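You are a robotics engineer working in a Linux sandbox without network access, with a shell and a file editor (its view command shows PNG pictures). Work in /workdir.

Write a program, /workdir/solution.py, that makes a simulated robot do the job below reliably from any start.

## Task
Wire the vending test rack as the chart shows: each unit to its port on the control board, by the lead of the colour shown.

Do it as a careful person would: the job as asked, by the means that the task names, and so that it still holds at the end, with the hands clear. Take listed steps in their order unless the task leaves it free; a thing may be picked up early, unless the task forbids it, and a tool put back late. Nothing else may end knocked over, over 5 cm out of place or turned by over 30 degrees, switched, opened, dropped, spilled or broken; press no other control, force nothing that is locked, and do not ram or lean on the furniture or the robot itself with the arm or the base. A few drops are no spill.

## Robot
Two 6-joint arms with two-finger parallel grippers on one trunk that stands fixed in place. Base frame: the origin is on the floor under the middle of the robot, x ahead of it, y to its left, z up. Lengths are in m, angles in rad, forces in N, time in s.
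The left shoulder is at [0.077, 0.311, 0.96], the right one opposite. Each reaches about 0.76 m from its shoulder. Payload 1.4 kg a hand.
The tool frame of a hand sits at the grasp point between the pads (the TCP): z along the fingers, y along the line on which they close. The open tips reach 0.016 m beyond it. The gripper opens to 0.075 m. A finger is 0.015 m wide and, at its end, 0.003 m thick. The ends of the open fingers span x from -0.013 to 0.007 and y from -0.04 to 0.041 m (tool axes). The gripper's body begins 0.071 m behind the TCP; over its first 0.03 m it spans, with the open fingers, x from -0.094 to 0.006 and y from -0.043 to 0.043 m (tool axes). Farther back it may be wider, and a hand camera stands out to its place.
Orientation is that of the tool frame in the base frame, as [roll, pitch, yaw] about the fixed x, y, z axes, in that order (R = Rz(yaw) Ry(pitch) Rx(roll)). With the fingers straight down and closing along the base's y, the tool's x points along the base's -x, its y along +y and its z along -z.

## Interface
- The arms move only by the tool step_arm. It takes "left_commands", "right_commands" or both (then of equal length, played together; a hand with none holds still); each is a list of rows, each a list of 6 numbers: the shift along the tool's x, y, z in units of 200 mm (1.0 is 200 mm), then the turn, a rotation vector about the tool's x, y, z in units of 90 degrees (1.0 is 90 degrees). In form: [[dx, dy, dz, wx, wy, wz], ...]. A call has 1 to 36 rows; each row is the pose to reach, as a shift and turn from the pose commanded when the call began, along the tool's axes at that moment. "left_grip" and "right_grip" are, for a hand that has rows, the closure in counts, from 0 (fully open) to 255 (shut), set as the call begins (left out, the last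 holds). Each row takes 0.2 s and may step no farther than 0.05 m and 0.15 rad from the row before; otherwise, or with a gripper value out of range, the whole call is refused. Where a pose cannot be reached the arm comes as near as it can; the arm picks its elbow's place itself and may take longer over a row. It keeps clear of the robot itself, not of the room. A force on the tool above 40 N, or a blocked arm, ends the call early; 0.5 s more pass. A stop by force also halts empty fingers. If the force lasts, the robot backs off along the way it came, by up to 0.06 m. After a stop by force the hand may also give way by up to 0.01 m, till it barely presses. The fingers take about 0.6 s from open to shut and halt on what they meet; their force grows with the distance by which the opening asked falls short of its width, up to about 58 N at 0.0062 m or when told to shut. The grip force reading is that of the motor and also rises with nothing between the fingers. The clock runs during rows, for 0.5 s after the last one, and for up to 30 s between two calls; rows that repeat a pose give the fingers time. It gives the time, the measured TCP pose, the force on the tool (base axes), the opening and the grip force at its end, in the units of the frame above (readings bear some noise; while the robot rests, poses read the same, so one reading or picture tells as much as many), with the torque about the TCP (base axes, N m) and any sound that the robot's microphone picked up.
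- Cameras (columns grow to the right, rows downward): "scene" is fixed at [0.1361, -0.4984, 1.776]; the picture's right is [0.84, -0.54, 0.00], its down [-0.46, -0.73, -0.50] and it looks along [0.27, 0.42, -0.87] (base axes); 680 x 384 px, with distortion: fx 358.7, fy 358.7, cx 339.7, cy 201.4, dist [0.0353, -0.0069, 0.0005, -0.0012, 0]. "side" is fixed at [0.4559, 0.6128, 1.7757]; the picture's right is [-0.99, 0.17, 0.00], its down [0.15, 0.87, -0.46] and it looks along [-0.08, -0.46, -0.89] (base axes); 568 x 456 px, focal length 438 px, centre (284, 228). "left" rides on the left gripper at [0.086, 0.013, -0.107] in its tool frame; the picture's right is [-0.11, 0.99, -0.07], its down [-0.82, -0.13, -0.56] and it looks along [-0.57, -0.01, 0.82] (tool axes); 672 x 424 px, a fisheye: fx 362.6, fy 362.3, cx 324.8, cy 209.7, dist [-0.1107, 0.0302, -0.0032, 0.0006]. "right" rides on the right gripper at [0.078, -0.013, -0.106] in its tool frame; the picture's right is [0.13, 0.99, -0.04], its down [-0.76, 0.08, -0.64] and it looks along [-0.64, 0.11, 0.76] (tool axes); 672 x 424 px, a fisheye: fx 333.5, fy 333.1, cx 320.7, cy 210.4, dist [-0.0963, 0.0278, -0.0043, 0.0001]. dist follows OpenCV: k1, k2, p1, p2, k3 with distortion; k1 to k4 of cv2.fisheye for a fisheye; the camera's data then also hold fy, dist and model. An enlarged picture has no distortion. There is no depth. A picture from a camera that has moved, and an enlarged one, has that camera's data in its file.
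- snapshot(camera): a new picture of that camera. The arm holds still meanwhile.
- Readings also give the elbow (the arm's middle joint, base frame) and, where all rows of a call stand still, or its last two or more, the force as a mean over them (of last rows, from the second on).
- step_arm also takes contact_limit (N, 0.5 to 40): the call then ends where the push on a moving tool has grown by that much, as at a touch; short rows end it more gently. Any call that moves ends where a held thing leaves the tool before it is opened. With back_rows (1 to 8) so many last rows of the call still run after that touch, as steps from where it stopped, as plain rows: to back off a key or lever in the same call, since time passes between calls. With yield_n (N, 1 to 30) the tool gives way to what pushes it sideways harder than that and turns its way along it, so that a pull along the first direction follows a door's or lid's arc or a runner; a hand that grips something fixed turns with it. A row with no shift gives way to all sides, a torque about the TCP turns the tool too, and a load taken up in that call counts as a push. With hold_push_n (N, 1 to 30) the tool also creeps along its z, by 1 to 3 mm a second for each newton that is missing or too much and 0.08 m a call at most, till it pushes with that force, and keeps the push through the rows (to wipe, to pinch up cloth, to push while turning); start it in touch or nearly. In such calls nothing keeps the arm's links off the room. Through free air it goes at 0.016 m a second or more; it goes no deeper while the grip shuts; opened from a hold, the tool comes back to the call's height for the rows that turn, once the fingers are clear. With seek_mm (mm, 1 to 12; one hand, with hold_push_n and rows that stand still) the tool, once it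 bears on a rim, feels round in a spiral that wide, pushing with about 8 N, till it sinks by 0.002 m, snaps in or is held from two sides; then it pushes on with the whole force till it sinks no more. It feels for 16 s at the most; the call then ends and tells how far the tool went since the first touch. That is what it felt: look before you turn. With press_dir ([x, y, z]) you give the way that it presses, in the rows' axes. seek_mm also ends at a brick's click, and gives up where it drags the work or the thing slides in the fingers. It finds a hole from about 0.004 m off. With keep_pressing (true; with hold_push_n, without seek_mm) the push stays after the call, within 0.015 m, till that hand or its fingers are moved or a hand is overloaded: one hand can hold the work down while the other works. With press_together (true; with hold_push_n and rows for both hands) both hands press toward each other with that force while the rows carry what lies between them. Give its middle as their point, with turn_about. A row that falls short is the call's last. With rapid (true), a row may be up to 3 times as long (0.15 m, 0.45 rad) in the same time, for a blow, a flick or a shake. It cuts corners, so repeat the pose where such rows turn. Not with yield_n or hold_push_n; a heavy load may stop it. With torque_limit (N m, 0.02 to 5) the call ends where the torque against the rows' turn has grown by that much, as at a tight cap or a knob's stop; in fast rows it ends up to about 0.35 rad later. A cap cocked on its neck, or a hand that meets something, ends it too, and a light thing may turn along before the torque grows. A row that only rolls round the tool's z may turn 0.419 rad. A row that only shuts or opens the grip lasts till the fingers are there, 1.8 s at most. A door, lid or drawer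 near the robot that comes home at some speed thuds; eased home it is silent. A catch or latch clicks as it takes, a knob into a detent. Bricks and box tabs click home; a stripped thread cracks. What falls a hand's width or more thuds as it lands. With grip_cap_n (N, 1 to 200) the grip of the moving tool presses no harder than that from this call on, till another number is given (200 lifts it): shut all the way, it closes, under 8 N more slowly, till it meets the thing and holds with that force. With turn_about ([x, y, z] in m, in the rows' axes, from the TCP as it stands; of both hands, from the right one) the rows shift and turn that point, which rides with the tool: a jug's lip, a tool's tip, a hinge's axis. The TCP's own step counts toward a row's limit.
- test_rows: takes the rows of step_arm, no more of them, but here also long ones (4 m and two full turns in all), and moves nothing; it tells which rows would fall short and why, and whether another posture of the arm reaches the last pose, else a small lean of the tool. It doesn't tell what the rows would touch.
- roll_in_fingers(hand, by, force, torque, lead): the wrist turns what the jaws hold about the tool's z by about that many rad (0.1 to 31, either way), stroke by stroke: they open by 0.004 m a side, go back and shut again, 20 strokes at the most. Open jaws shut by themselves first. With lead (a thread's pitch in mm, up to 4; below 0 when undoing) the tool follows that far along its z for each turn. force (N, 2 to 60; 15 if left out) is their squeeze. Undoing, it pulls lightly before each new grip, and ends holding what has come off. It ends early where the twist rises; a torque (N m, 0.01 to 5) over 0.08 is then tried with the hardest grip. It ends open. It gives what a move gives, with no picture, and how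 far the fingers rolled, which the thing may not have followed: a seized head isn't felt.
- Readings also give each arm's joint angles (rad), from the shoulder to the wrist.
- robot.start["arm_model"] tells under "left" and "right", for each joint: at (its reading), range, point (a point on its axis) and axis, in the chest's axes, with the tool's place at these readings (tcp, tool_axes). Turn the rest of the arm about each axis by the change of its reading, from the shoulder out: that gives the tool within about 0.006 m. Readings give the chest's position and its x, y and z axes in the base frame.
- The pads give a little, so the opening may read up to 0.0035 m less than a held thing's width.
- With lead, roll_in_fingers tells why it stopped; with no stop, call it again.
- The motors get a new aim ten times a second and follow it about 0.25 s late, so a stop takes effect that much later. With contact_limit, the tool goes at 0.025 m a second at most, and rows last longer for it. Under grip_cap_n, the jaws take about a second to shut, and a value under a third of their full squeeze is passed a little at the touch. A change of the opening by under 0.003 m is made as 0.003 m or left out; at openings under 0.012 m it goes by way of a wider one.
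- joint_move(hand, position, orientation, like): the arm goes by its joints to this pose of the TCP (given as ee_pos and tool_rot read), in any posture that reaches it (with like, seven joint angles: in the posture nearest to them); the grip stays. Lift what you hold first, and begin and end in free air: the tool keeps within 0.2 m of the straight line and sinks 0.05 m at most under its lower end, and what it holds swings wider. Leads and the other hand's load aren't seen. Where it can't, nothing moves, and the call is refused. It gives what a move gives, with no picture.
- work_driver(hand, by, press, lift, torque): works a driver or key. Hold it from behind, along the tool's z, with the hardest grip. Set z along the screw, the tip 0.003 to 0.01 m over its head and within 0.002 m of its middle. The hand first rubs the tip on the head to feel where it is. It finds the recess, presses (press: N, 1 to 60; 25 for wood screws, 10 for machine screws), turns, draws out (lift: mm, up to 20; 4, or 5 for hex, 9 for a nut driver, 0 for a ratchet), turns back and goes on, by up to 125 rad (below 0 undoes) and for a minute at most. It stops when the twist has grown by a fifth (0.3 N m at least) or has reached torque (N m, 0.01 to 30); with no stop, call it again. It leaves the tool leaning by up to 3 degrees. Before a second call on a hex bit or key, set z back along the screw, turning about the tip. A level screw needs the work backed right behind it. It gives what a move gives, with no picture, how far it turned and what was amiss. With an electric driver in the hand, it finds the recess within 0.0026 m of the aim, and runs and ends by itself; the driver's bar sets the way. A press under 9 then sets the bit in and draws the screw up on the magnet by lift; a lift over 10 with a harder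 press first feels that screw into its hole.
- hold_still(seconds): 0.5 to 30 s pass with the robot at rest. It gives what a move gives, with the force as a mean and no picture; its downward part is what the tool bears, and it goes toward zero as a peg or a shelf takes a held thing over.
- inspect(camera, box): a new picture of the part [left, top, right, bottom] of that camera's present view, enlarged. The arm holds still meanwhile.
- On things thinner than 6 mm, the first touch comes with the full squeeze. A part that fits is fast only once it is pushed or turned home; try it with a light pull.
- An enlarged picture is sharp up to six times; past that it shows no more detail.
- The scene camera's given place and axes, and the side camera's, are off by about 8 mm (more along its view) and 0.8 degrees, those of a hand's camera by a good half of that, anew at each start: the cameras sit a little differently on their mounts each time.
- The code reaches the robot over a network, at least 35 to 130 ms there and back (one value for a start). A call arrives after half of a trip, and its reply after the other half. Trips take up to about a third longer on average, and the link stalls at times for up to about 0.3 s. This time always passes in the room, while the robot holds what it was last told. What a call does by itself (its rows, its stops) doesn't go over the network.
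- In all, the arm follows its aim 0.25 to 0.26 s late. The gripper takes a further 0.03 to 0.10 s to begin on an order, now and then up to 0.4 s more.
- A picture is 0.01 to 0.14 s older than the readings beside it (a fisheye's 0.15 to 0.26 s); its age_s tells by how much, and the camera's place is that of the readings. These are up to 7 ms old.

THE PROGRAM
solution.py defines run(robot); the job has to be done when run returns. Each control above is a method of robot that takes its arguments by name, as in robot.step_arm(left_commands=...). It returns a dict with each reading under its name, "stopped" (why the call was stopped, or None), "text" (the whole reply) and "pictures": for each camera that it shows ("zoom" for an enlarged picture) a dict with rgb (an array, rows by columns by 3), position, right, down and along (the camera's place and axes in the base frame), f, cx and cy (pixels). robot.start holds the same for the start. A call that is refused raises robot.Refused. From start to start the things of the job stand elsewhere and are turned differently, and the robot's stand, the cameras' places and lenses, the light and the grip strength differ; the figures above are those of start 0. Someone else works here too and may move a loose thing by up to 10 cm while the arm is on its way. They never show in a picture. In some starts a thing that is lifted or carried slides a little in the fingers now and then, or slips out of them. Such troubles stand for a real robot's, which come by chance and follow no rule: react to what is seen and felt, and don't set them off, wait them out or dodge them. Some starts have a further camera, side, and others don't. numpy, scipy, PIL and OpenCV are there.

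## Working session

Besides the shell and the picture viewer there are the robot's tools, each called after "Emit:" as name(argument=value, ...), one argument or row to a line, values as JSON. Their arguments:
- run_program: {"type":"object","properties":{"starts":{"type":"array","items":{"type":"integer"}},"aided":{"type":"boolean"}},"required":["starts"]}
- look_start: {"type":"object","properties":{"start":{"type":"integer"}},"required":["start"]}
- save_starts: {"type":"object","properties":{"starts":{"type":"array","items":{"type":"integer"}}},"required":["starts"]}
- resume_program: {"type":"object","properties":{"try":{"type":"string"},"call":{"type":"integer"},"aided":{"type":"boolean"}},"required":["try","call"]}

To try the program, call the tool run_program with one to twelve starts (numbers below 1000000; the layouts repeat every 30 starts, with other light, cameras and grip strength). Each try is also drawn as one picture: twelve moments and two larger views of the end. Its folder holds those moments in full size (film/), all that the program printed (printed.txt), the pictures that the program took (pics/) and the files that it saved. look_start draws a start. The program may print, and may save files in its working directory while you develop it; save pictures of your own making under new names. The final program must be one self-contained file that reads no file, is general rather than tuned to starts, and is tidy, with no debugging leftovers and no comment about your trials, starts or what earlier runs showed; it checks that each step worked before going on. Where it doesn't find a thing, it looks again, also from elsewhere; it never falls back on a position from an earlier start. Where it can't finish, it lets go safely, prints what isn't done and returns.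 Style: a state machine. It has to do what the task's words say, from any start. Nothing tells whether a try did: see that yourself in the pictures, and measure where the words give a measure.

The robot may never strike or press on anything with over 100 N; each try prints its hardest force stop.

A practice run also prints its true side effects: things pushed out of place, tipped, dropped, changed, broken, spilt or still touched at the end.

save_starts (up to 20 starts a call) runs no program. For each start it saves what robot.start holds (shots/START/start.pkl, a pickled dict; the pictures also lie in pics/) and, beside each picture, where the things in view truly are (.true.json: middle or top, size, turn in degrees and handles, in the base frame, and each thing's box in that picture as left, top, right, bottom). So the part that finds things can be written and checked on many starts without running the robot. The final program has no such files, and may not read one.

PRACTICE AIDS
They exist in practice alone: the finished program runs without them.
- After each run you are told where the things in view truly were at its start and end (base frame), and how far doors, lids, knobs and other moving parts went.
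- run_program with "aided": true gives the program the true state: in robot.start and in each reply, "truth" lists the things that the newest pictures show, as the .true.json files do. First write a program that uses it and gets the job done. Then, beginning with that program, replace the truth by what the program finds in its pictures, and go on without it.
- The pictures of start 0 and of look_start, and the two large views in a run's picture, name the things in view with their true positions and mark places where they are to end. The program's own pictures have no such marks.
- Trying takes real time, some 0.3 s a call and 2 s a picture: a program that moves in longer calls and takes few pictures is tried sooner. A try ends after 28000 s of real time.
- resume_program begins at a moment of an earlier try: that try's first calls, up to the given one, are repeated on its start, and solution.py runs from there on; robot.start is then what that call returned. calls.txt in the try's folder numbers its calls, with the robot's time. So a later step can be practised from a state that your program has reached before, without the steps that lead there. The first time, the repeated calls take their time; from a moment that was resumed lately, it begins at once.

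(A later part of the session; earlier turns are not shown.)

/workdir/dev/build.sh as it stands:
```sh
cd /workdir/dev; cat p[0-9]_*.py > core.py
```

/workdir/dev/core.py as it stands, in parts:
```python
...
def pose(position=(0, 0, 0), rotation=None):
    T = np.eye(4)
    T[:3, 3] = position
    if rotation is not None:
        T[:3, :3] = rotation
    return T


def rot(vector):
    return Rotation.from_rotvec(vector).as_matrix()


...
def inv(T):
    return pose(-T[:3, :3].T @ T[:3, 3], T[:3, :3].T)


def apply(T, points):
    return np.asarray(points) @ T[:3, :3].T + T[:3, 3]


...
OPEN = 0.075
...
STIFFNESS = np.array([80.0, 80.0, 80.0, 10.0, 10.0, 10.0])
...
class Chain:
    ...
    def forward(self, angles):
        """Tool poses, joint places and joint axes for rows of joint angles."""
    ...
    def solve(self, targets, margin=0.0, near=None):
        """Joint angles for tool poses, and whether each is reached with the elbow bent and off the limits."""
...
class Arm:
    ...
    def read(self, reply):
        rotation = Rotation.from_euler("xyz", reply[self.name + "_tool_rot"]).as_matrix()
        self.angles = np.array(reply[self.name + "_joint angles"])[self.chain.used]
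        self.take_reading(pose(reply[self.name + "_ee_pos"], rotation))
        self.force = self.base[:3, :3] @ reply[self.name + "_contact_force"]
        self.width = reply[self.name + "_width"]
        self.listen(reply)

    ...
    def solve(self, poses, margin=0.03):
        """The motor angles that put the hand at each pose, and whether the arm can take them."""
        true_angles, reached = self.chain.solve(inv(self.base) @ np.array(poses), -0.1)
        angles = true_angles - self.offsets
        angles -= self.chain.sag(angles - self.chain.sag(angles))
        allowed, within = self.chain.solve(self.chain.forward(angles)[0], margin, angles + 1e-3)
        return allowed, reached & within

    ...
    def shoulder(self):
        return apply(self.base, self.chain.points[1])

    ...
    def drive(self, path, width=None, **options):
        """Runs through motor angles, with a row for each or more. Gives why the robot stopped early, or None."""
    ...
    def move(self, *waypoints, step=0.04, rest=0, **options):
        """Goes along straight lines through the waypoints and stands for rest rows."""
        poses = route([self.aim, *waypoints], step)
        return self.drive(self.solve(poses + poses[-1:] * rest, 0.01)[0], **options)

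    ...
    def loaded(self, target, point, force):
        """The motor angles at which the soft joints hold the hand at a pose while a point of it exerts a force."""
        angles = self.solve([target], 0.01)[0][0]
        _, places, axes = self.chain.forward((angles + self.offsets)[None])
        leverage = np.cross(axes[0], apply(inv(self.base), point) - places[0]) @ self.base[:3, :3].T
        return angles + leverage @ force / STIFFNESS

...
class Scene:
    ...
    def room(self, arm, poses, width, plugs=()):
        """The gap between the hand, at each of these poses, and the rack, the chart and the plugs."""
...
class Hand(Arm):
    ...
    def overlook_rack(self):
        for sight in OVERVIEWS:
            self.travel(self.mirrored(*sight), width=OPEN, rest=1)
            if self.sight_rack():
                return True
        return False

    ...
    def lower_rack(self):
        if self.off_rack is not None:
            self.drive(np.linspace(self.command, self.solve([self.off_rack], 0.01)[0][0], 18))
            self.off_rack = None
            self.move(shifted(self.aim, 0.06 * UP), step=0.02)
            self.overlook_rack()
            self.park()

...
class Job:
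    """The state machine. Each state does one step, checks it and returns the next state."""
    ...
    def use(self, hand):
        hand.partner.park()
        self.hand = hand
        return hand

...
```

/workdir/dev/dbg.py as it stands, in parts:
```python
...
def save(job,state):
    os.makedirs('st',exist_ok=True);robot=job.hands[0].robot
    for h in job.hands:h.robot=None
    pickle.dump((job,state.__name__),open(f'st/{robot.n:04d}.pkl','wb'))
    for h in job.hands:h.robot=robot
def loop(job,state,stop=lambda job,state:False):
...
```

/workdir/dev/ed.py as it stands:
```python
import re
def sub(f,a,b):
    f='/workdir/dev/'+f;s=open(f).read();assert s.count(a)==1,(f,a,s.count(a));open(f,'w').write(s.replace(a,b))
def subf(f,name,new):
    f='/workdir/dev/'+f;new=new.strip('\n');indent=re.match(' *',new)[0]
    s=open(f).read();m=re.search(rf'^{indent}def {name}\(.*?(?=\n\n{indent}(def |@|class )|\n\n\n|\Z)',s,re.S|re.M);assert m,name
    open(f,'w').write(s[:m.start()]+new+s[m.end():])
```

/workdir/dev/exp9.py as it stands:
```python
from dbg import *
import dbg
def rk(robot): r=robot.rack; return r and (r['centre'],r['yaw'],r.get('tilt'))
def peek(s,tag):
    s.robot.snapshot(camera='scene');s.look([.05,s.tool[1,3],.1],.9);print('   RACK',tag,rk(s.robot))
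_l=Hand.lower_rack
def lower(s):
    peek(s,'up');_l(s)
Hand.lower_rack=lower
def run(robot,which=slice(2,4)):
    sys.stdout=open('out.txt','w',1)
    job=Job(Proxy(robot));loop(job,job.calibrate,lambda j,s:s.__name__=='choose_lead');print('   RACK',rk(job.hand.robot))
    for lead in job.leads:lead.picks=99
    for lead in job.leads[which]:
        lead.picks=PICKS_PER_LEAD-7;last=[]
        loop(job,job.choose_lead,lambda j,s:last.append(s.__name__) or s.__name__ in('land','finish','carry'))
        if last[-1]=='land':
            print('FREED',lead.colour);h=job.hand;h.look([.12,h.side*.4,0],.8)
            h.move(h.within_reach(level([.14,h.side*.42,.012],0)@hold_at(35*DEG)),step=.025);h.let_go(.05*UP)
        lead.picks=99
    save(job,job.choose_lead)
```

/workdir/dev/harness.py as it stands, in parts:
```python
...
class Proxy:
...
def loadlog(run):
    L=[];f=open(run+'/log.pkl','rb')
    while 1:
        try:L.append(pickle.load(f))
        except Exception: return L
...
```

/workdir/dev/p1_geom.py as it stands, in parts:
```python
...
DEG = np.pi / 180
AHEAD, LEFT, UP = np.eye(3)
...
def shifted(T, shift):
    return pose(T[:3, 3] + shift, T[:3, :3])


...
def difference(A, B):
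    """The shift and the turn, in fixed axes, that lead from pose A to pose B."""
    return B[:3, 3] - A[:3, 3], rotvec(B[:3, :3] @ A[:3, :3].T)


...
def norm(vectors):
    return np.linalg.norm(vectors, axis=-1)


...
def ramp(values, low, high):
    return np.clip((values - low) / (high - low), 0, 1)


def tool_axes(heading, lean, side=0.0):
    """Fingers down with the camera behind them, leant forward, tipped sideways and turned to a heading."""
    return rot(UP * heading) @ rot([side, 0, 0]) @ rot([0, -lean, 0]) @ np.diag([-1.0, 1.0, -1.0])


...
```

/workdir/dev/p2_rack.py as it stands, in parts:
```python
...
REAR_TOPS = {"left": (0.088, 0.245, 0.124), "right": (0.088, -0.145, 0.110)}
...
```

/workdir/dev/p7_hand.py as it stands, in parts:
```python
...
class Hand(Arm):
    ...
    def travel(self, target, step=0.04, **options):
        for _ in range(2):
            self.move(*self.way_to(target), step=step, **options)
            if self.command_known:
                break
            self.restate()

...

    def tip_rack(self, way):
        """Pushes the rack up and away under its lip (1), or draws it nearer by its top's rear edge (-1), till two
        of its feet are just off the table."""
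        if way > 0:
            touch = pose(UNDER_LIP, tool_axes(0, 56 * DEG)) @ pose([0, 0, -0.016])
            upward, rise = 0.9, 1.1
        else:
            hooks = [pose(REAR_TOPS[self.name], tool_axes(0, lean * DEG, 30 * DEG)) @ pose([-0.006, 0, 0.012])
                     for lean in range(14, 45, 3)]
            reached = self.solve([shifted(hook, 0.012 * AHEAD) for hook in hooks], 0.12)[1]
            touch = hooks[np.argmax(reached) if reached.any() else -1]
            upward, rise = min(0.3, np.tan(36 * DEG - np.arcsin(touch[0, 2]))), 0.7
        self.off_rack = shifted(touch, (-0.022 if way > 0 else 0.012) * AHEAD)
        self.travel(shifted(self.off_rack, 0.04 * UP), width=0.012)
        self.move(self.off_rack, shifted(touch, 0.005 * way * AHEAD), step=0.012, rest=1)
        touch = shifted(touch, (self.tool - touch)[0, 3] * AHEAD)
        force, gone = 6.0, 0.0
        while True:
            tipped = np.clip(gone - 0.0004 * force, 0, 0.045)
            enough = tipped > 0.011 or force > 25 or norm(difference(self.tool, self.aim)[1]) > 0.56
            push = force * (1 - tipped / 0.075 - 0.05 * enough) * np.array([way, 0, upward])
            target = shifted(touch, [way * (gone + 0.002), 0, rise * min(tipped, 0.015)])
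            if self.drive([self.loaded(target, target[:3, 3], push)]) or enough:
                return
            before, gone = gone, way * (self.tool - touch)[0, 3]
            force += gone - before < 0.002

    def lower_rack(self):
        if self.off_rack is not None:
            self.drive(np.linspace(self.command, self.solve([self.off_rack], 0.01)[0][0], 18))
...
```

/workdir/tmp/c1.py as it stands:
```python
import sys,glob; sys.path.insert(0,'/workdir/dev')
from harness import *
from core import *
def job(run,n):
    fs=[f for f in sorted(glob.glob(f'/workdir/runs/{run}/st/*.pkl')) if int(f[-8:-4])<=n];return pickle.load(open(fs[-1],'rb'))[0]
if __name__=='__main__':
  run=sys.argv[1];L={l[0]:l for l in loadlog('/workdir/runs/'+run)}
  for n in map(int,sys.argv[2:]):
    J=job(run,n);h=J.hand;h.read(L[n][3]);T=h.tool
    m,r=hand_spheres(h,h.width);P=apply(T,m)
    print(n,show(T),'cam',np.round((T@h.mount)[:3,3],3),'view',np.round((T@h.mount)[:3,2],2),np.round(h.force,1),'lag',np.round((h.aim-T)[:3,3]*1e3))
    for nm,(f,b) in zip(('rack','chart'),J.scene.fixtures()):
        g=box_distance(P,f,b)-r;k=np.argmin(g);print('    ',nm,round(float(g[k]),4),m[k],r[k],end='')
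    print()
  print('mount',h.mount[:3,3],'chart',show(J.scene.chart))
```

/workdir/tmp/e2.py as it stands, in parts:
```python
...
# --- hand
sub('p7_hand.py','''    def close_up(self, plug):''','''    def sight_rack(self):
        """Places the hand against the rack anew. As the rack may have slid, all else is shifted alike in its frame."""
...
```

```bash
cd /workdir && cat tmp/hp.py; sed -n 76,93p runs/042_start66/out.txt | cut -c1-160; python tmp/hp.py 042_start66 189 211 0 2>&1 | cut -c1-200; sed -n 1,30p dev/p2_rack.py
```

```text
import sys; sys.path.insert(0,'/workdir/tmp')
from c1 import *
run,a,b,hi=sys.argv[1],int(sys.argv[2]),int(sys.argv[3]),int(sys.argv[4])
J=job(run,a);h=J.hands[hi];o2=J.hands[1-hi]
for n,name,k,o,dt in loadlog('/workdir/runs/'+run):
    if a<n<=b and name=='step_arm':
        h.read(o);o2.read(o)
        print(n,'LR'['right_commands' in k],'t%.1f'%o['clock'],np.round(h.tool[:3,3]*1e3,1),'lean %.0f'%np.degrees(np.arcsin(h.tool[0,2])),np.round(h.force),'| other',np.round(o2.tool[:3,3]*1e3),o2.width,o.get('heard') or '')
   RACK up ([0.573, 0.03, 0.805], -91.0, 6)
      sight_rack True W [525.2  33.3 735.6] rpy[-0.   0.2 -0.6]
[162] t=198 rt=91 FREE white None 
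[162] t=198 rt=91 PUT_BACK white None ([ 152.  -284.3    7. ] rpy[  0.   1. -18.], [ 102.1 -349.1   71. ] rpy[ 0.  5. -9.])
[166] t=204 rt=98 CHOOSE_LEAD white None ([ 152.  -284.3    7. ] rpy[  0.   1. -18.], [ 127.2 -352.7   10. ] rpy[ -0. -14.  -6.])
[166] t=204 rt=98 LOCATE white None 
      sight_rack True W [525.5  33.9 736.7] rpy[ 0.1  0.2 -0.1]
[170] t=210 rt=104 PLAN_DRAG white None 
      plan_grasp (twist . ] rpy[ 0.  0. 28.] hold [-10.3   0.   11. ] rpy[180.  40. 180.] open 0.034 plug [ -35.2 -284.6    3.5] rpy[  0.    0.  -63.6], [  20. 
[180] t=221 rt=115 DRAG white None ([ 152.  -284.3    7. ] rpy[  0.   1. -18.], [ 127.2 -352.7   10. ] rpy[ -0. -14.  -6.])
      settle True [-0.7  2.4  0.9]
      pull False [ -35. -295.   36.]
[189] t=232 rt=131 FREE white None 
      pull False [ -37. -297.   32.]
      pull False [ -24. -305.   44.]
   RACK up ([0.584, 0.029, 0.801], -90.0, 0)
      sight_rack True W [530.9  33.  735.7] rpy[-0.   0.2  0.4]
[211] t=262 rt=193 FREE white None 
190 R t233.4 [-251.1  412.4  267. ] lean 20 [-1. -2. -1.] | other [ -43. -282.   33.] 0.0012 
191 L t237.8 [ -36.9 -108.5  121.6] lean 56 [-2.  5. -0.] | other [ -43. -282.   33.] 0.0012 
192 L t239.9 [ -17.3 -110.3   77.3] lean 55 [-4.  1.  1.] | other [ -43. -282.   33.] 0.0012 
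193 L t240.9 [ -14.7 -117.3   95.5] lean 57 [-5. -1. -4.] | other [ -43. -282.   33.] 0.0012 
194 L t241.7 [ -13.9 -119.6   97.8] lean 57 [-12.   4.  -1.] | other [ -43. -282.   33.] 0.0012 
195 L t242.4 [  -9.7 -124.3  105.7] lean 59 [-9. -1. -2.] | other [ -43. -282.   33.] 0.0012 
196 L t243.2 [  -8.9 -126.   107.7] lean 59 [-20.   8.  -1.] | other [ -43. -282.   33.] 0.0012 
197 L t244.1 [  -2.  -128.   120.3] lean 60 [-4. -8. -1.] | other [ -43. -282.   33.] 0.0012 
198 L t244.9 [  36.8 -109.5  150.1] lean 65 [ 6. -3. -1.] | other [ -43. -282.   33.] 0.0012 
199 R t245.8 [  43.9 -105.3  156.2] lean 66 [-2.  2. -1.] | other [ -38. -295.   30.] 0.0012 
200 R t246.8 [  43.9 -105.3  156.3] lean 66 [-0.  1. -2.] | other [ -30. -306.   32.] 0.0012 
201 R t247.8 [  43.9 -105.3  156.4] lean 66 [ 1. -1. -0.] | other [ -37. -297.   32.] 0.0012 
202 R t248.9 [  43.8 -105.4  156.3] lean 66 [-1.  2. -0.] | other [ -26. -303.   42.] 0.0012 
203 R t249.9 [  43.7 -105.4  156.2] lean 66 [-2.  2. -0.] | other [ -16. -306.   52.] 0.0012 
204 R t250.8 [  43.8 -105.4  156.3] lean 66 [-0. -0. -0.] | other [ -24. -305.   44.] 0.0012 
207 L t255.1 [ -34.3 -106.3   81. ] lean 56 [-1.  2.  3.] | other [ -24. -305.   44.] 0.0012 
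208 L t256.3 [ -35.7 -103.7  133.2] lean 56 [-2.  3. -3.] | other [ -24. -305.   44.] 0.0012 
209 L t259.3 [-71.2 160.9 193.7] lean 22 [ 0. -1. -1.] | other [ -24. -305.   44.] 0.0012 
211 L t262.1 [-254.   412.5  261.2] lean 20 [ 0. -0. -2.] | other [ -24. -305.   44.] 0.0012 
# ---------------------------------------------------------------------------------------------- the rack

SOCKETS = {"COINS": 0.268, "KEYPAD": 0.178, "A": 0.108, "B": 0.067, "C": 0.026, "D": -0.015, "E": -0.056,
           "BILLS": -0.126, "DISPLAY": -0.207, "MOTOR": -0.279}
ROUND_SOCKETS = ("C", "D", "DISPLAY", "MOTOR")
SOCKET_HEIGHT = 0.045
FOOT_Y, FOOT_FRICTION, SLIDING_FORCE = 0.28, 0.6, 14
REAR_TOPS = {"left": (0.088, 0.245, 0.124), "right": (0.088, -0.145, 0.110)}
UNDER_LIP = (0, -0.106, 0.070)
PLATE = np.array([0.0150, 0.0135])
RACK_PARTS = np.array([[[-0.003, -0.315, 0], [0.098, 0.315, 0.012]], [[0, 0.225, 0], [0.088, 0.310, 0.124]],
                       [[-0.007, 0.232, 0.082], [0, 0.302, 0.118]], [[0, 0.138, 0], [0.088, 0.217, 0.084]],
                       [[0, -0.080, 0], [0.088, 0.131, 0.082]], [[0.02, -0.070, 0], [0.08, 0.210, 0.097]],
                       [[0, -0.164, 0], [0.088, -0.088, 0.110]], [[-0.007, -0.160, 0.083], [0, -0.092, 0.103]],
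                       [[0, -0.240, 0], [0.088, -0.172, 0.106]], [[0, -0.307, 0], [0.088, -0.250, 0.083]],
                       [[0.024, -0.299, 0], [0.064, -0.259, 0.098]]])


def rims(rectangles):
    """Points on the rims of rectangles (middle and half size, in y and z), with the outward direction at each."""
    points, outward = [], []
    for (middle, half), axis, sign in itertools.product(rectangles, (0, 1), (-1, 1)):
        for along in np.linspace(-0.8, 0.8, 9):
            points.append(np.r_[0, middle + np.roll([sign, along], axis) * half])
            outward.append(np.r_[0, np.roll([sign, 0], axis)])
    return np.array(points), np.array(outward, float)


PLATE_POINTS, PLATE_OUTWARD = rims([((y, SOCKET_HEIGHT), PLATE) for y in SOCKETS.values()])
```

```bash
cd /workdir && cat tmp/c1.py && cat > tmp/ef.py <<'E'
# spring force on the TCP, from commanded and measured joints
import sys; sys.path.insert(0,'/workdir/tmp')
from c1 import *
run,a,b,hi=sys.argv[1],int(sys.argv[2]),int(sys.argv[3]),int(sys.argv[4])
J=job(run,a);h=J.hands[hi];q=h.command.copy()
for n,name,k,o,dt in loadlog('/workdir/runs/'+run):
    if a<n<=b and name=='step_arm' and h.name+'_commands' in k:
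        T0=h.chain.forward(q[None])[0][0]
        for r in k[h.name+'_commands']:
            r=np.array(r);q=h.chain.solve(T0@pose(r[:3]*.2,rot(r[3:]*np.pi/2)),-.2,q)[0][0]
        h.read(o)
        _,places,axes=h.chain.forward((h.angles+h.offsets)[None])
        tip=apply(h.tool,[0,0,.016])
        L=np.cross(axes[0],apply(inv(h.base),tip)-places[0])@h.base[:3,:3].T
        w=1/np.array([.5,.8,.8,.1,.1,.1])
        F=np.linalg.lstsq(L*w[:,None],STIFFNESS*(q-h.angles)*w,rcond=None)[0]
        print(n,'tip',np.round(tip*1e3,1),'F',np.round(F,1),'res',np.round(STIFFNESS*(q-h.angles)-L@F,2))
E
python tmp/ef.py 042_start66 189 198 0; grep -n "FREE " runs/042_start13/out.txt runs/042_start3/out.txt runs/042_start66/out.txt | cut -c1-80
```

```text
import sys,glob; sys.path.insert(0,'/workdir/dev')
from harness import *
from core import *
def job(run,n):
    fs=[f for f in sorted(glob.glob(f'/workdir/runs/{run}/st/*.pkl')) if int(f[-8:-4])<=n];return pickle.load(open(fs[-1],'rb'))[0]
if __name__=='__main__':
  run=sys.argv[1];L={l[0]:l for l in loadlog('/workdir/runs/'+run)}
  for n in map(int,sys.argv[2:]):
    J=job(run,n);h=J.hand;h.read(L[n][3]);T=h.tool
    m,r=hand_spheres(h,h.width);P=apply(T,m)
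    print(n,show(T),'cam',np.round((T@h.mount)[:3,3],3),'view',np.round((T@h.mount)[:3,2],2),np.round(h.force,1),'lag',np.round((h.aim-T)[:3,3]*1e3))
    for nm,(f,b) in zip(('rack','chart'),J.scene.fixtures()):
        g=box_distance(P,f,b)-r;k=np.argmin(g);print('    ',nm,round(float(g[k]),4),m[k],r[k],end='')
    print()
  print('mount',h.mount[:3,3],'chart',show(J.scene.chart))
191 tip [ -23.6 -108.6  112.7] F [ 1.1 -0.1 -0.8] res [ 0.06  0.05  0.2  -0.01 -0.   -0.04]
192 tip [  -4.2 -110.5   68.2] F [ 2.9 -0.1 -1.7] res [-0.18 -0.08 -0.61  0.01 -0.04 -0.06]
193 tip [  -1.2 -117.7   86.9] F [ 8.4 -0.1  2. ] res [ 0.02 -0.04  0.34 -0.01 -0.01 -0.04]
194 tip [  -0.5 -120.1   89.3] F [ 9.5 -0.2  1.2] res [-0.   -0.08  0.33 -0.02 -0.02 -0.08]
195 tip [   3.9 -125.    97.4] F [10.   0.2  1.4] res [-0.07 -0.21  0.31 -0.   -0.01 -0.  ]
196 tip [   4.8 -126.7   99.5] F [9.8 0.3 0.7] res [-0.4  -0.47 -0.75  0.03 -0.07 -0.05]
197 tip [  11.9 -128.7  112.5] F [11.2 -0.2  0.2] res [-0.36 -0.77  0.26  0.02 -0.05  0.01]
198 tip [  51.3 -109.7  143.3] F [-0.2  1.1  2.6] res [ 0.65  1.36 -0.07 -0.05  0.09 -0.04]
runs/042_start13/out.txt:38:[94] t=121 rt=23 FREE white C 
runs/042_start13/out.txt:56:[131] t=164 rt=91 FREE white C 
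runs/042_start13/out.txt:67:[163] t=202 rt=145 FREE white C 
runs/042_start13/out.txt:90:[208] t=251 rt=217 FREE white C 
runs/042_start13/out.txt:100:[235] t=286 rt=256 FREE white C 
runs/042_start3/out.txt:61:[129] t=164 rt=25 FREE white C 
runs/042_start3/out.txt:82:[167] t=209 rt=88 FREE white C 
runs/042_start3/out.txt:95:[209] t=258 rt=136 FREE white C 
runs/042_start66/out.txt:55:[123] t=156 rt=27 FREE white None 
runs/042_start66/out.txt:78:[162] t=198 rt=91 FREE white None 
runs/042_start66/out.txt:88:[189] t=232 rt=131 FREE white None 
runs/042_start66/out.txt:93:[211] t=262 rt=193 FREE white None 
runs/042_start66/out.txt:112:[244] t=299 rt=274 FREE white None 
runs/042_start66/out.txt:118:[265] t=328 rt=335 FREE white None 
runs/042_start66/out.txt:131:[305] t=373 rt=405 FREE white None 
runs/042_start66/out.txt:136:[331] t=408 rt=483 FREE white None 
runs/042_start66/out.txt:155:[366] t=447 rt=565 FREE white None 
runs/042_start66/out.txt:161:[388] t=477 rt=636 FREE white None 
```

```bash
cd /workdir && grep -n -A6 "def tool_axes" dev/p1_geom.py && cat > tmp/e.py <<'E'
import sys; sys.path.insert(0,'/workdir/dev')
from ed import *
sub('p2_rack.py','UNDER_LIP = (0, -0.106, 0.070)','BOARD_FACE = (0, 0, 0.070)')
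subf('p7_hand.py','tip_rack','''    def tip_rack(self, way):
        """Pushes the rack up and away with one pad (1), or draws it nearer by its top's rear edge (-1), till two
        of its feet are just off the table."""
        if way > 0:
            touches = [pose(BOARD_FACE, tool_axes(0, lean * DEG, turn * np.pi / 2)) for lean in range(30, 52, 4)
                       for turn in (self.side, -self.side)]
            touches = [T @ pose([-0.003, OPEN / 2 * np.sign(T[0, 1]), -0.016]) for T in touches]
        else:
            touches = [pose(REAR_TOPS[self.name], tool_axes(0, lean * DEG, 30 * DEG)) @ pose([-0.006, 0, 0.012])
                       for lean in range(14, 45, 3)]
        reached = self.solve([shifted(touch, 0.012 * AHEAD) for touch in touches], 0.12)[1]
        touch = touches[np.argmax(reached) if reached.any() else -1]
        upward, rise = (0.6, 1.2) if way > 0 else (min(0.3, np.tan(36 * DEG - np.arcsin(touch[0, 2]))), 0.7)
        contact = apply(inv(touch), BOARD_FACE) * (way > 0)
        self.off_rack = shifted(touch, (-0.022 if way > 0 else 0.012) * AHEAD)
        self.travel(shifted(self.off_rack, 0.04 * UP), width=OPEN if way > 0 else 0.012)
        self.move(self.off_rack, shifted(touch, (0.012 if way > 0 else -0.005) * AHEAD), step=0.012, rest=1)
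        touch = shifted(touch, (self.tool - touch)[0, 3] * AHEAD)
        force, gone = 6.0, 0.0
        while True:
            tipped = np.clip(gone - 0.0004 * force, 0, 0.045)
            enough = tipped > 0.011 or force > 25 or norm(difference(self.tool, self.aim)[1]) > 0.56
            push = force * (1 - tipped / 0.075 - 0.05 * enough) * np.array([way, 0, upward * (way < 0 or ramp(force, 6, 10))])
            target = shifted(touch, [way * (gone + 0.002), 0, rise * min(tipped, 0.015)])
            if self.drive([self.loaded(target, apply(target, contact), push)]) or enough:
                return
            before, gone = gone, way * (self.tool - touch)[0, 3]
            force += gone - before < 0.002
''')
E
python tmp/e.py; sh dev/build.sh; cat > tmp/t.py <<'E'
import sys; sys.path.insert(0,'/workdir/tmp')
from c1 import *
for run in ('042_start66','042_start1','042_start13','042_start89','042_start70'):
  J=job(run,45)
  for h in J.hands:
    out=[]
    for lean in (30,38,46):
      for turn in (1,-1):
        T=pose(BOARD_FACE, tool_axes(0, lean * DEG, turn*h.side * np.pi / 2));T=T @ pose([-0.003, OPEN / 2 * np.sign(T[0, 1]), -0.016])
        q,ok=h.solve([T],.12);ql=h.loaded(T,np.array(BOARD_FACE),np.array([18,0,11]))
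        out.append(f'{lean}/{turn}:{int(ok[0])} lim{min((ql-h.chain.low).min(),(h.chain.high-ql).min()):.2f} room{J.scene.room(h,[shifted(T,-.01*AHEAD)],OPEN)[0]*1e3:.0f}')
    print(run,h.name,*out)
print(h.chain.low,h.chain.high,q,ql)
E
python tmp/t.py
```

```text
96:def tool_axes(heading, lean, side=0.0):
97-    """Fingers down with the camera behind them, leant forward, tipped sideways and turned to a heading."""
98-    return rot(UP * heading) @ rot([side, 0, 0]) @ rot([0, -lean, 0]) @ np.diag([-1.0, 1.0, -1.0])
99-
100-
101-class View:
102-    """An undistorted picture and the pose of its camera (x right, y down, z along the view)."""
042_start66 left 30/1:0 lim0.21 room-65 30/-1:0 lim-0.14 room-60 38/1:0 lim0.11 room-39 38/-1:0 lim-0.21 room-40 46/1:0 lim0.17 room-7 46/-1:0 lim-0.25 room-12
042_start66 right 30/1:0 lim0.08 room-60 30/-1:0 lim-0.11 room-65 38/1:0 lim0.08 room-40 38/-1:0 lim-0.21 room-39 46/1:0 lim0.07 room-12 46/-1:0 lim-0.26 room-7
042_start1 left 30/1:0 lim0.19 room-65 30/-1:1 lim-0.01 room-60 38/1:0 lim0.19 room-39 38/-1:0 lim-0.12 room-40 46/1:0 lim0.28 room-7 46/-1:0 lim-0.23 room-12
042_start1 right 30/1:0 lim0.24 room-60 30/-1:1 lim0.09 room-65 38/1:0 lim0.05 room-40 38/-1:1 lim-0.02 room-39 46/1:0 lim0.20 room-12 46/-1:1 lim-0.11 room-7
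042_start13 left 30/1:0 lim-0.15 room-65 30/-1:0 lim-0.21 room-60 38/1:0 lim-0.21 room-39 38/-1:0 lim-0.25 room-40 46/1:0 lim-0.25 room-7 46/-1:0 lim-0.29 room-12
042_start13 right 30/1:0 lim-0.04 room-60 30/-1:0 lim-0.23 room-65 38/1:0 lim-0.05 room-40 38/-1:0 lim-0.27 room-39 46/1:0 lim-0.18 room-12 46/-1:0 lim-0.30 room-7
042_start89 left 30/1:0 lim-0.09 room-65 30/-1:1 lim0.00 room-60 38/1:0 lim-0.09 room-39 38/-1:1 lim-0.09 room-40 46/1:0 lim-0.07 room-7 46/-1:0 lim-0.16 room-12
042_start89 right 30/1:0 lim0.06 room-60 30/-1:0 lim-0.15 room-65 38/1:0 lim0.17 room-40 38/-1:0 lim-0.19 room-39 46/1:0 lim-0.03 room-12 46/-1:0 lim-0.24 room-7
042_start70 left 30/1:0 lim-0.20 room-65 30/-1:0 lim-0.16 room-60 38/1:0 lim-0.25 room-39 38/-1:0 lim-0.20 room-40 46/1:0 lim0.28 room-7 46/-1:0 lim-0.24 room-12
042_start70 right 30/1:0 lim-0.04 room-60 30/-1:1 lim0.08 room-65 38/1:0 lim-0.04 room-40 38/-1:1 lim-0.01 room-39 46/1:0 lim0.14 room-12 46/-1:1 lim-0.09 room-7
[-2.5831 -1.5359  0.0349 -1.5359  0.0349 -2.0595] [3.0194 2.0595 3.0543 1.5359 3.1067 2.0595] [[ 0.6041  1.2725  1.6544 -1.3572  1.3081  1.5619]] [ 0.5168  1.1605  1.5608 -1.6283  1.5957  1.5926]
```

```bash
cd /workdir && sed -i 's/tool_axes(0, lean \* DEG, turn\*h.side \* np.pi \/ 2)/tool_axes(turn*h.side*np.pi\/2,0,-turn*h.side*lean*DEG)/' tmp/t.py && python tmp/t.py
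```

```text
042_start66 left 30/1:0 lim-0.07 room12 30/-1:1 lim0.96 room12 38/1:0 lim-0.06 room12 38/-1:1 lim0.96 room12 46/1:0 lim-0.03 room12 46/-1:1 lim0.89 room12
042_start66 right 30/1:0 lim-0.09 room12 30/-1:0 lim0.36 room12 38/1:0 lim-0.08 room12 38/-1:1 lim0.74 room12 46/1:0 lim-0.06 room12 46/-1:1 lim0.76 room12
042_start1 left 30/1:1 lim0.04 room12 30/-1:1 lim0.66 room12 38/1:1 lim0.06 room12 38/-1:1 lim0.87 room12 46/1:1 lim0.08 room12 46/-1:1 lim0.84 room12
042_start1 right 30/1:0 lim-0.03 room12 30/-1:0 lim0.35 room12 38/1:0 lim-0.01 room12 38/-1:0 lim0.35 room12 46/1:0 lim0.02 room12 46/-1:1 lim0.66 room12
042_start13 left 30/1:0 lim-0.09 room12 30/-1:1 lim0.92 room12 38/1:0 lim-0.08 room12 38/-1:1 lim0.83 room12 46/1:0 lim-0.07 room12 46/-1:1 lim0.74 room12
042_start13 right 30/1:0 lim-0.09 room12 30/-1:1 lim0.88 room12 38/1:0 lim-0.09 room12 38/-1:1 lim0.78 room12 46/1:0 lim-0.08 room12 46/-1:1 lim0.70 room12
042_start89 left 30/1:0 lim-0.09 room12 30/-1:0 lim0.35 room12 38/1:0 lim-0.09 room12 38/-1:0 lim0.36 room12 46/1:0 lim-0.08 room12 46/-1:0 lim0.36 room12
042_start89 right 30/1:1 lim0.04 room12 30/-1:1 lim0.90 room12 38/1:1 lim0.05 room12 38/-1:1 lim0.89 room12 46/1:1 lim0.08 room12 46/-1:1 lim0.86 room12
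042_start70 left 30/1:1 lim0.10 room12 30/-1:1 lim0.85 room12 38/1:1 lim0.11 room12 38/-1:1 lim0.84 room12 46/1:1 lim0.14 room12 46/-1:1 lim0.81 room12
042_start70 right 30/1:0 lim-0.09 room12 30/-1:0 lim0.35 room12 38/1:0 lim-0.09 room12 38/-1:0 lim0.35 room12 46/1:0 lim-0.08 room12 46/-1:0 lim0.36 room12
[-2.5831 -1.5359  0.0349 -1.5359  0.0349 -2.0595] [3.0194 2.0595 3.0543 1.5359 3.1067 2.0595] [[ 0.9204  1.1767  0.8005  0.4898  2.1026 -0.9632]] [ 0.835   1.2277  0.3907  0.3301  2.3393 -1.0335]
```

```bash
cd /workdir && cat > tmp/e.py <<'E'
import sys; sys.path.insert(0,'/workdir/dev')
from ed import *
sub('p2_rack.py','BOARD_FACE = (0, 0, 0.070)\n','')
subf('p7_hand.py','tip_rack','''    def first_reached(self, poses, margin):
        reached = self.solve(poses, margin)[1]
        return poses[np.argmax(reached) if reached.any() else -1]

    def tip_rack(self, way):
        """Pushes the board's face up and away with one pad (1), or draws a unit nearer by its top's rear edge (-1),
        till two of the rack's feet are just off the table."""
        if way > 0:
            contact, width, gap = np.array([0.003, OPEN / 2 * -self.side, 0.016]), OPEN, -0.02
            touches = [pose([0, y * self.side, 0.07], tool_axes(-self.side * np.pi / 2, 0, self.side * lean * DEG))
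                       for lean in (30, 38, 46, 54) for y in (0, 0.06)]
        else:
            contact, width, gap = np.array([0.006, 0, -0.012]), 0.012, 0.012
            touches = [pose(REAR_TOPS[self.name], tool_axes(0, lean * DEG, 30 * DEG)) for lean in range(14, 45, 3)]
        self.off_rack = self.first_reached([shifted(T, gap * AHEAD) @ pose(-contact) for T in touches], 0.12)
        upward = 0.6 if way > 0 else min(0.3, np.tan(36 * DEG - np.arcsin(self.off_rack[0, 2])))
        self.travel(shifted(self.off_rack, 0.04 * UP), width=width)
        self.move(self.off_rack, shifted(self.off_rack, -1.5 * gap * AHEAD), step=0.012, rest=1)
        touch = shifted(self.off_rack, (self.tool - self.off_rack)[0, 3] * AHEAD)
        force, gone = 6.0, 0.0
        while True:
            tipped = np.clip(gone - 0.0004 * force, 0, 0.045)
            enough = tipped > 0.011 or force > 25 or norm(difference(self.tool, self.aim)[1]) > 0.56
            push = (1 - tipped / 0.075 - 0.05 * enough) * np.array([way * force, 0, min(upward * force, force - 5)])
            target = shifted(touch, [way * (gone + 0.002), 0, (1 + 0.3 * way) * min(tipped, 0.015)])
            if self.drive([self.loaded(target, apply(target, contact), push)]) or enough:
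                return
            before, gone = gone, way * (apply(self.tool, contact) - apply(touch, contact))[0]
            force += gone - before < 0.002
''')
E
python tmp/e.py; sh dev/build.sh; python - <<'E'
import sys; sys.path.insert(0,'/workdir/dev')
from core import *
for s in (1,-1):
    R=tool_axes(-s*np.pi/2,0,s*30*DEG);print(np.round(R,2),R@np.array([0,-s,0]))
E
cat > dev/exp10.py <<'E'
from exp9 import *
def run(robot):
    sys.stdout=open('out.txt','w',1)
    job=Job(Proxy(robot));loop(job,job.calibrate,lambda j,s:s.__name__=='survey');print('   RACK',rk(job.hand.robot))
    for h in job.hands:
        job.use(h);save(job,job.choose_lead);print('[%d]'%h.robot.n,h.name);h.tip_rack(1);h.lower_rack();h.robot.snapshot(camera='scene');print('   RACK',rk(h.robot))
E
cat > solution.py <<'E'
import sys,time
sys.path.insert(0,'/workdir/dev')
import exp10
def run(robot): exp10.run(robot)
E
```

```text
[[-0.    0.87  0.5 ]
 [ 1.    0.    0.  ]
 [ 0.    0.5  -0.87]] [-8.66025404e-01 -1.92296269e-16 -5.00000000e-01]
[[-0.   -0.87  0.5 ]
 [-1.    0.   -0.  ]
 [ 0.   -0.5  -0.87]] [-8.66025404e-01  1.92296269e-16 -5.00000000e-01]
```

Emit:
run_program(
  starts=[66,13,1,89],
  aided=true,
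)

```text
start 66: the program ran to its end; ended at 100 s after 78 calls; force stops 0; side effects: none; picture: runs/043_start66/film.png
truly, at the start (base frame, m): yellow lead middle [0.66, 0.441, 0.74]; yellow plug middle [0.768, 0.442, 0.745], turned -109.0 degrees; yellow plug middle [0.745, 0.375, 0.745], turned -109.0 degrees; blue lead middle [0.393, 0.116, 0.741]; blue plug middle [0.471, 0.156, 0.745], turned -86.0 degrees; blue plug middle [0.476, 0.087, 0.745], turned -86.0 degrees; green lead middle [0.388, -0.105, 0.741]; green plug middle [0.472, -0.077, 0.745], turned -94.0 degrees; green plug middle [0.467, -0.147, 0.745], turned -94.0 degrees; white lead middle [0.563, -0.254, 0.74]; white plug middle [0.677, -0.256, 0.745], turned -109.0 degrees; white plug middle [0.653, -0.323, 0.745], turned -109.0 degrees; red lead middle [0.577, -0.366, 0.74]; red plug middle [0.693, -0.399, 0.745], turned -123.0 degrees; red plug middle [0.656, -0.458, 0.745], turned -123.0 degrees
truly, at the end (base frame, m): yellow lead middle [0.66, 0.441, 0.74]; yellow plug middle [0.768, 0.442, 0.745], turned -109.0 degrees; yellow plug middle [0.745, 0.375, 0.745], turned -109.0 degrees; blue lead middle [0.393, 0.116, 0.741]; blue plug middle [0.471, 0.156, 0.745], turned -86.0 degrees; blue plug middle [0.476, 0.087, 0.745], turned -86.0 degrees; green lead middle [0.388, -0.105, 0.741]; green plug middle [0.472, -0.077, 0.745], turned -94.0 degrees; green plug middle [0.467, -0.147, 0.745], turned -94.0 degrees; white lead middle [0.563, -0.254, 0.74]; white plug middle [0.677, -0.256, 0.746], turned -109.0 degrees; white plug middle [0.653, -0.323, 0.745], turned -109.0 degrees; red lead middle [0.577, -0.366, 0.74]; red plug middle [0.693, -0.399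, 0.745], turned -123.0 degrees; red plug middle [0.656, -0.458, 0.745], turned -123.0 degrees

start 13: the program ran to its end; ended at 103 s after 77 calls; force stops 0; side effects: none; picture: runs/043_start13/film.png
truly, at the start (base frame, m): yellow lead middle [0.63, 0.371, 0.733]; yellow plug middle [0.724, 0.424, 0.738], turned -80.0 degrees; yellow plug middle [0.736, 0.355, 0.738], turned -80.0 degrees; blue lead middle [0.33, 0.099, 0.734]; blue plug middle [0.411, 0.135, 0.738], turned -90.0 degrees; blue plug middle [0.411, 0.065, 0.738], turned -90.0 degrees; green lead middle [0.335, -0.109, 0.734]; green plug middle [0.416, -0.073, 0.738], turned -89.0 degrees; green plug middle [0.417, -0.143, 0.738], turned -89.0 degrees; white lead middle [0.548, -0.301, 0.733]; white plug middle [0.659, -0.275, 0.738], turned -95.0 degrees; white plug middle [0.653, -0.345, 0.738], turned -95.0 degrees; red lead middle [0.638, -0.484, 0.733]; red plug middle [0.719, -0.395, 0.738], turned -59.0 degrees; red plug middle [0.755, -0.454, 0.738], turned -59.0 degrees
truly, at the end (base frame, m): yellow lead middle [0.63, 0.371, 0.733]; yellow plug middle [0.724, 0.424, 0.738], turned -80.0 degrees; yellow plug middle [0.736, 0.355, 0.738], turned -80.0 degrees; blue lead middle [0.33, 0.099, 0.734]; blue plug middle [0.411, 0.135, 0.738], turned -90.0 degrees; blue plug middle [0.411, 0.065, 0.738], turned -90.0 degrees; green lead middle [0.335, -0.109, 0.734]; green plug middle [0.416, -0.073, 0.738], turned -89.0 degrees; green plug middle [0.417, -0.143, 0.738], turned -89.0 degrees; white lead middle [0.549, -0.301, 0.733]; white plug middle [0.659, -0.275, 0.739], turned -95.0 degrees; white plug middle [0.653, -0.345, 0.738], turned -95.0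 degrees; red lead middle [0.638, -0.484, 0.733]; red plug middle [0.719, -0.395, 0.738], turned -59.0 degrees; red plug middle [0.755, -0.454, 0.738], turned -59.0 degrees

start 1: the program ran to its end; ended at 99 s after 74 calls; force stops 0; side effects: none; picture: runs/043_start1/film.png
truly, at the start (base frame, m): yellow lead middle [0.605, 0.386, 0.741]; yellow plug middle [0.684, 0.422, 0.745], turned -64.0 degrees; yellow plug middle [0.714, 0.359, 0.745], turned -64.0 degrees; blue lead middle [0.413, 0.141, 0.741]; blue plug middle [0.488, 0.188, 0.745], turned -82.0 degrees; blue plug middle [0.498, 0.118, 0.745], turned -82.0 degrees; green lead middle [0.427, -0.077, 0.741]; green plug middle [0.505, -0.036, 0.745], turned -85.0 degrees; green plug middle [0.511, -0.105, 0.745], turned -85.0 degrees; white lead middle [0.681, -0.253, 0.741]; white plug middle [0.785, -0.208, 0.745], turned -85.0 degrees; white plug middle [0.791, -0.278, 0.745], turned -85.0 degrees; red lead middle [0.76, -0.512, 0.731]; red plug middle [0.835, -0.422, 0.745], turned -55.0 degrees; red plug middle [0.876, -0.479, 0.745], turned -55.0 degrees
truly, at the end (base frame, m): yellow lead middle [0.605, 0.386, 0.741]; yellow plug middle [0.684, 0.422, 0.745], turned -64.0 degrees; yellow plug middle [0.714, 0.359, 0.745], turned -64.0 degrees; blue lead middle [0.413, 0.141, 0.741]; blue plug middle [0.488, 0.188, 0.745], turned -82.0 degrees; blue plug middle [0.498, 0.118, 0.745], turned -82.0 degrees; green lead middle [0.427, -0.077, 0.741]; green plug middle [0.505, -0.036, 0.745], turned -85.0 degrees; green plug middle [0.511, -0.105, 0.745], turned -85.0 degrees; white lead middle [0.681, -0.253, 0.741]; white plug middle [0.785, -0.208, 0.746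], turned -85.0 degrees; white plug middle [0.791, -0.278, 0.746], turned -85.0 degrees; red lead middle [0.76, -0.512, 0.731]; red plug middle [0.835, -0.422, 0.745], turned -55.0 degrees; red plug middle [0.876, -0.479, 0.745], turned -55.0 degrees

start 89: the program ran to its end; ended at 99 s after 73 calls; force stops 0; side effects: none; picture: runs/043_start89/film.png
truly, at the start (base frame, m): yellow lead middle [0.655, 0.146, 0.736]; yellow plug middle [0.72, 0.233, 0.741], turned -55.0 degrees; yellow plug middle [0.759, 0.175, 0.741], turned -55.0 degrees; blue lead middle [0.406, 0.049, 0.737]; blue plug middle [0.486, 0.087, 0.741], turned -88.0 degrees; blue plug middle [0.488, 0.017, 0.741], turned -88.0 degrees; green lead middle [0.387, -0.231, 0.737]; green plug middle [0.463, -0.185, 0.741], turned -82.0 degrees; green plug middle [0.473, -0.255, 0.741], turned -82.0 degrees; white lead middle [0.639, -0.412, 0.736]; white plug middle [0.74, -0.345, 0.741], turned -98.0 degrees; white plug middle [0.73, -0.415, 0.741], turned -99.0 degrees; red lead middle [0.661, -0.611, 0.736]; red plug middle [0.744, -0.524, 0.741], turned -60.0 degrees; red plug middle [0.778, -0.585, 0.741], turned -60.0 degrees; vending test rack middle [0.583, -0.08, 0.797], turned -89.0 degrees
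truly, at the end (base frame, m): yellow lead middle [0.655, 0.146, 0.736]; yellow plug middle [0.72, 0.233, 0.741], turned -55.0 degrees; yellow plug middle [0.759, 0.175, 0.741], turned -55.0 degrees; blue lead middle [0.406, 0.049, 0.737]; blue plug middle [0.486, 0.087, 0.741], turned -88.0 degrees; blue plug middle [0.488, 0.017, 0.741], turned -88.0 degrees; green lead middle [0.387, -0.231, 0.737]; green plug middle [0.463, -0.185, 0.741], turned -82.0 degrees; green plug middle [0.473, -0.255, 0.741], turned -82.0 degrees; white lead middle [0.639, -0.412, 0.736]; white plug middle [0.74, -0.346, 0.741], turned -98.0 degrees; white plug middle [0.73, -0.415, 0.741], turned -99.0 degrees; red lead middle [0.661, -0.611, 0.736]; red plug middle [0.744, -0.524, 0.741], turned -60.0 degrees; red plug middle [0.778, -0.585, 0.741], turned -60.0 degrees
```

```bash
cd /workdir && for s in 66 13 1 89; do echo "== $s"; grep -E "^\[[0-9]+\] (left|right)|RACK|Traceback|!!" runs/043_start$s/out.txt | cut -c1-100; done; grep -A22 "left$" runs/043_start66/out.txt | cut -c1-100
```

```text
== 66
   RACK ([0.579, 0.03, 0.801], -91.0, 0)
[33] left
      !! left stopped in row 1 (left hand): the arm was blocked; the commanded pose is now the measu
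   RACK up ([0.585, 0.029, 0.801], -89.0, 0)
   RACK ([0.585, 0.029, 0.801], -89.0, 0)
[54] right
   RACK up ([0.589, 0.029, 0.801], -89.0, 1)
   RACK ([0.588, 0.029, 0.801], -89.0, 0)
== 13
   RACK ([0.525, 0.037, 0.794], -88.0, 0)
[33] left
      !! left stopped in row 1 (left hand): the arm was blocked; the commanded pose is now the measu
   RACK up ([0.538, 0.036, 0.794], -85.0, 0)
   RACK ([0.538, 0.036, 0.794], -85.0, 0)
[55] right
      !! right stopped in row 1 (right hand): the arm was blocked; the commanded pose is now the mea
   RACK up ([0.547, 0.035, 0.793], -83.0, 0)
   RACK ([0.547, 0.035, 0.793], -83.0, 0)
== 1
   RACK ([0.613, 0.048, 0.801], -88.0, 0)
[33] left
   RACK up ([0.622, 0.047, 0.801], -87.0, 0)
   RACK ([0.623, 0.047, 0.801], -87.0, 0)
[55] right
   RACK up ([0.624, 0.046, 0.801], -86.0, 0)
   RACK ([0.624, 0.046, 0.801], -86.0, 0)
== 89
   RACK ([0.583, -0.08, 0.797], -89.0, 1)
[33] left
   RACK up ([0.586, -0.08, 0.797], -90.0, 0)
   RACK ([0.586, -0.08, 0.797], -90.0, 0)
[51] right
   RACK up ([0.587, -0.079, 0.797], -90.0, 0)
   RACK ([0.587, -0.079, 0.797], -90.0, 0)
[33] left
       tip_rack 9.0 [ 28.5  -3.1 106.7] lag 0.084 [-15.   5.  -2.] 0.075
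       tip_rack 10.0 [ 29.2  -2.8 107.4] lag 0.096 [-16.   4.  -5.] 0.075
       tip_rack 11.0 [ 29.3  -3.1 108.2] lag 0.109 [-5. -5. -5.] 0.075
       tip_rack 12.0 [ 29.8  -2.8 108.1] lag 0.122 [-18.   3.  -5.] 0.0751
       tip_rack 13.0 [ 30.3  -2.7 109.8] lag 0.133 [-7. -5. -5.] 0.0751
       tip_rack 14.0 [ 30.5  -2.4 109.4] lag 0.144 [-24.   7.  -9.] 0.0751
       tip_rack 15.0 [ 36.9  -4.  113.6] lag 0.148 [ -2. -10.  -6.] 0.0751
      !! left stopped in row 1 (left hand): the arm was blocked; the commanded pose is now the measu
       tip_rack 15.0 [ 99.6  -1.4 171.6] lag 0.000 [-11.   7.  -2.] 0.075
   RACK up ([0.585, 0.029, 0.801], -89.0, 0)
      sight_rack True W [533.1  33.6 735.8] rpy[-0.   0.2  0.8]
   RACK ([0.585, 0.029, 0.801], -89.0, 0)
[54] right
       tip_rack 9.0 [ 27.4 -57.5 107. ] lag 0.085 [-16.  -5.  -4.] 0.075
       tip_rack 10.0 [ 27.8 -57.8 107.3] lag 0.098 [-19.  -5.  -6.] 0.075
       tip_rack 11.0 [ 28.5 -57.9 108.4] lag 0.110 [-3.  7. -5.] 0.0751
       tip_rack 12.0 [ 28.6 -58.5 108.1] lag 0.124 [-17.  -2.  -5.] 0.075
       tip_rack 13.0 [ 29.  -58.9 108.1] lag 0.136 [-30. -11.  -8.] 0.0751
       tip_rack 14.0 [ 32.8 -59.3 113.8] lag 0.140 [-1. 12. -6.] 0.0751
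       tip_rack 14.0 [ 32.8 -59.2 112.7] lag 0.140 [-23.  -7.  -8.] 0.0751
       tip_rack 15.0 [ 33.5 -59.2 114. ] lag 0.150 [-9.  5. -6.] 0.0751
       tip_rack 16.0 [ 34.  -59.7 113.7] lag 0.160 [-31. -11. -11.] 0.0751
```

```bash
cd /workdir && cat > dev/exp10.py <<'E'
from exp9 import *
def tip(self,u,y,z,leans=(30, 38, 46, 54)):
        contact, width, gap = np.array([0.003, OPEN / 2 * -self.side, 0.016]), OPEN, -0.02
        touches = [pose([0, y * self.side, z], tool_axes(-self.side * np.pi / 2, 0, self.side * lean * DEG)) for lean in leans]
        self.off_rack = self.first_reached([shifted(T, gap * AHEAD) @ pose(-contact) for T in touches], 0.12)
        self.travel(shifted(self.off_rack, 0.04 * UP), width=width)
        self.move(self.off_rack, shifted(self.off_rack, -1.5 * gap * AHEAD), step=0.012, rest=1)
        touch = shifted(self.off_rack, apply(self.tool,contact) - apply(self.off_rack,contact));p0=apply(touch,contact)
        print('   touch',np.round(p0*1e3,1),'lean %.0f'%np.degrees(np.arcsin(touch[0,2])))
        force, gone = 5.0, np.zeros(3)
        while True:
            tipped = np.clip(gone[0] - 0.0004 * force, 0, 0.045)
            enough = tipped > 0.007 or force > 20 or norm(difference(self.tool, self.aim)[1]) > 0.56
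            push = (1 - tipped / 0.075 - 0.05 * enough) * np.array([force, 0, min(u * force, 2*(force - 5))])
            target = shifted(touch, gone*[1,0,1]+[.001,0,.001])
            if _d(self,[self.loaded(target, apply(target, contact), push)]) or enough:
                return
            before, gone = gone, apply(self.tool, contact) - p0
            if force>7:print('   F',force,np.round(gone*1e3,1),'lag %.2f'%self.lag,np.round(self.force))
            force += gone[0] - before[0] < 0.002
_d=dbg._d
def run(robot):
    sys.stdout=open('out.txt','w',1)
    job=Job(Proxy(robot));loop(job,job.calibrate,lambda j,s:s.__name__=='survey');print('   RACK',rk(job.hand.robot))
    h=job.hands[bool(job.hands[0].shoulder[1]>.35)];job.use(h);h.overlook_rack()
    for a in ((1.,.07,.072),(.85,.07,.072),(1.25,.07,.068)):
        print('[%d]'%h.robot.n,h.name,a);tip(h,*a);h.lower_rack();h.robot.snapshot(camera='scene');print('   RACK',rk(h.robot))
E
```

```text
(no output)
```

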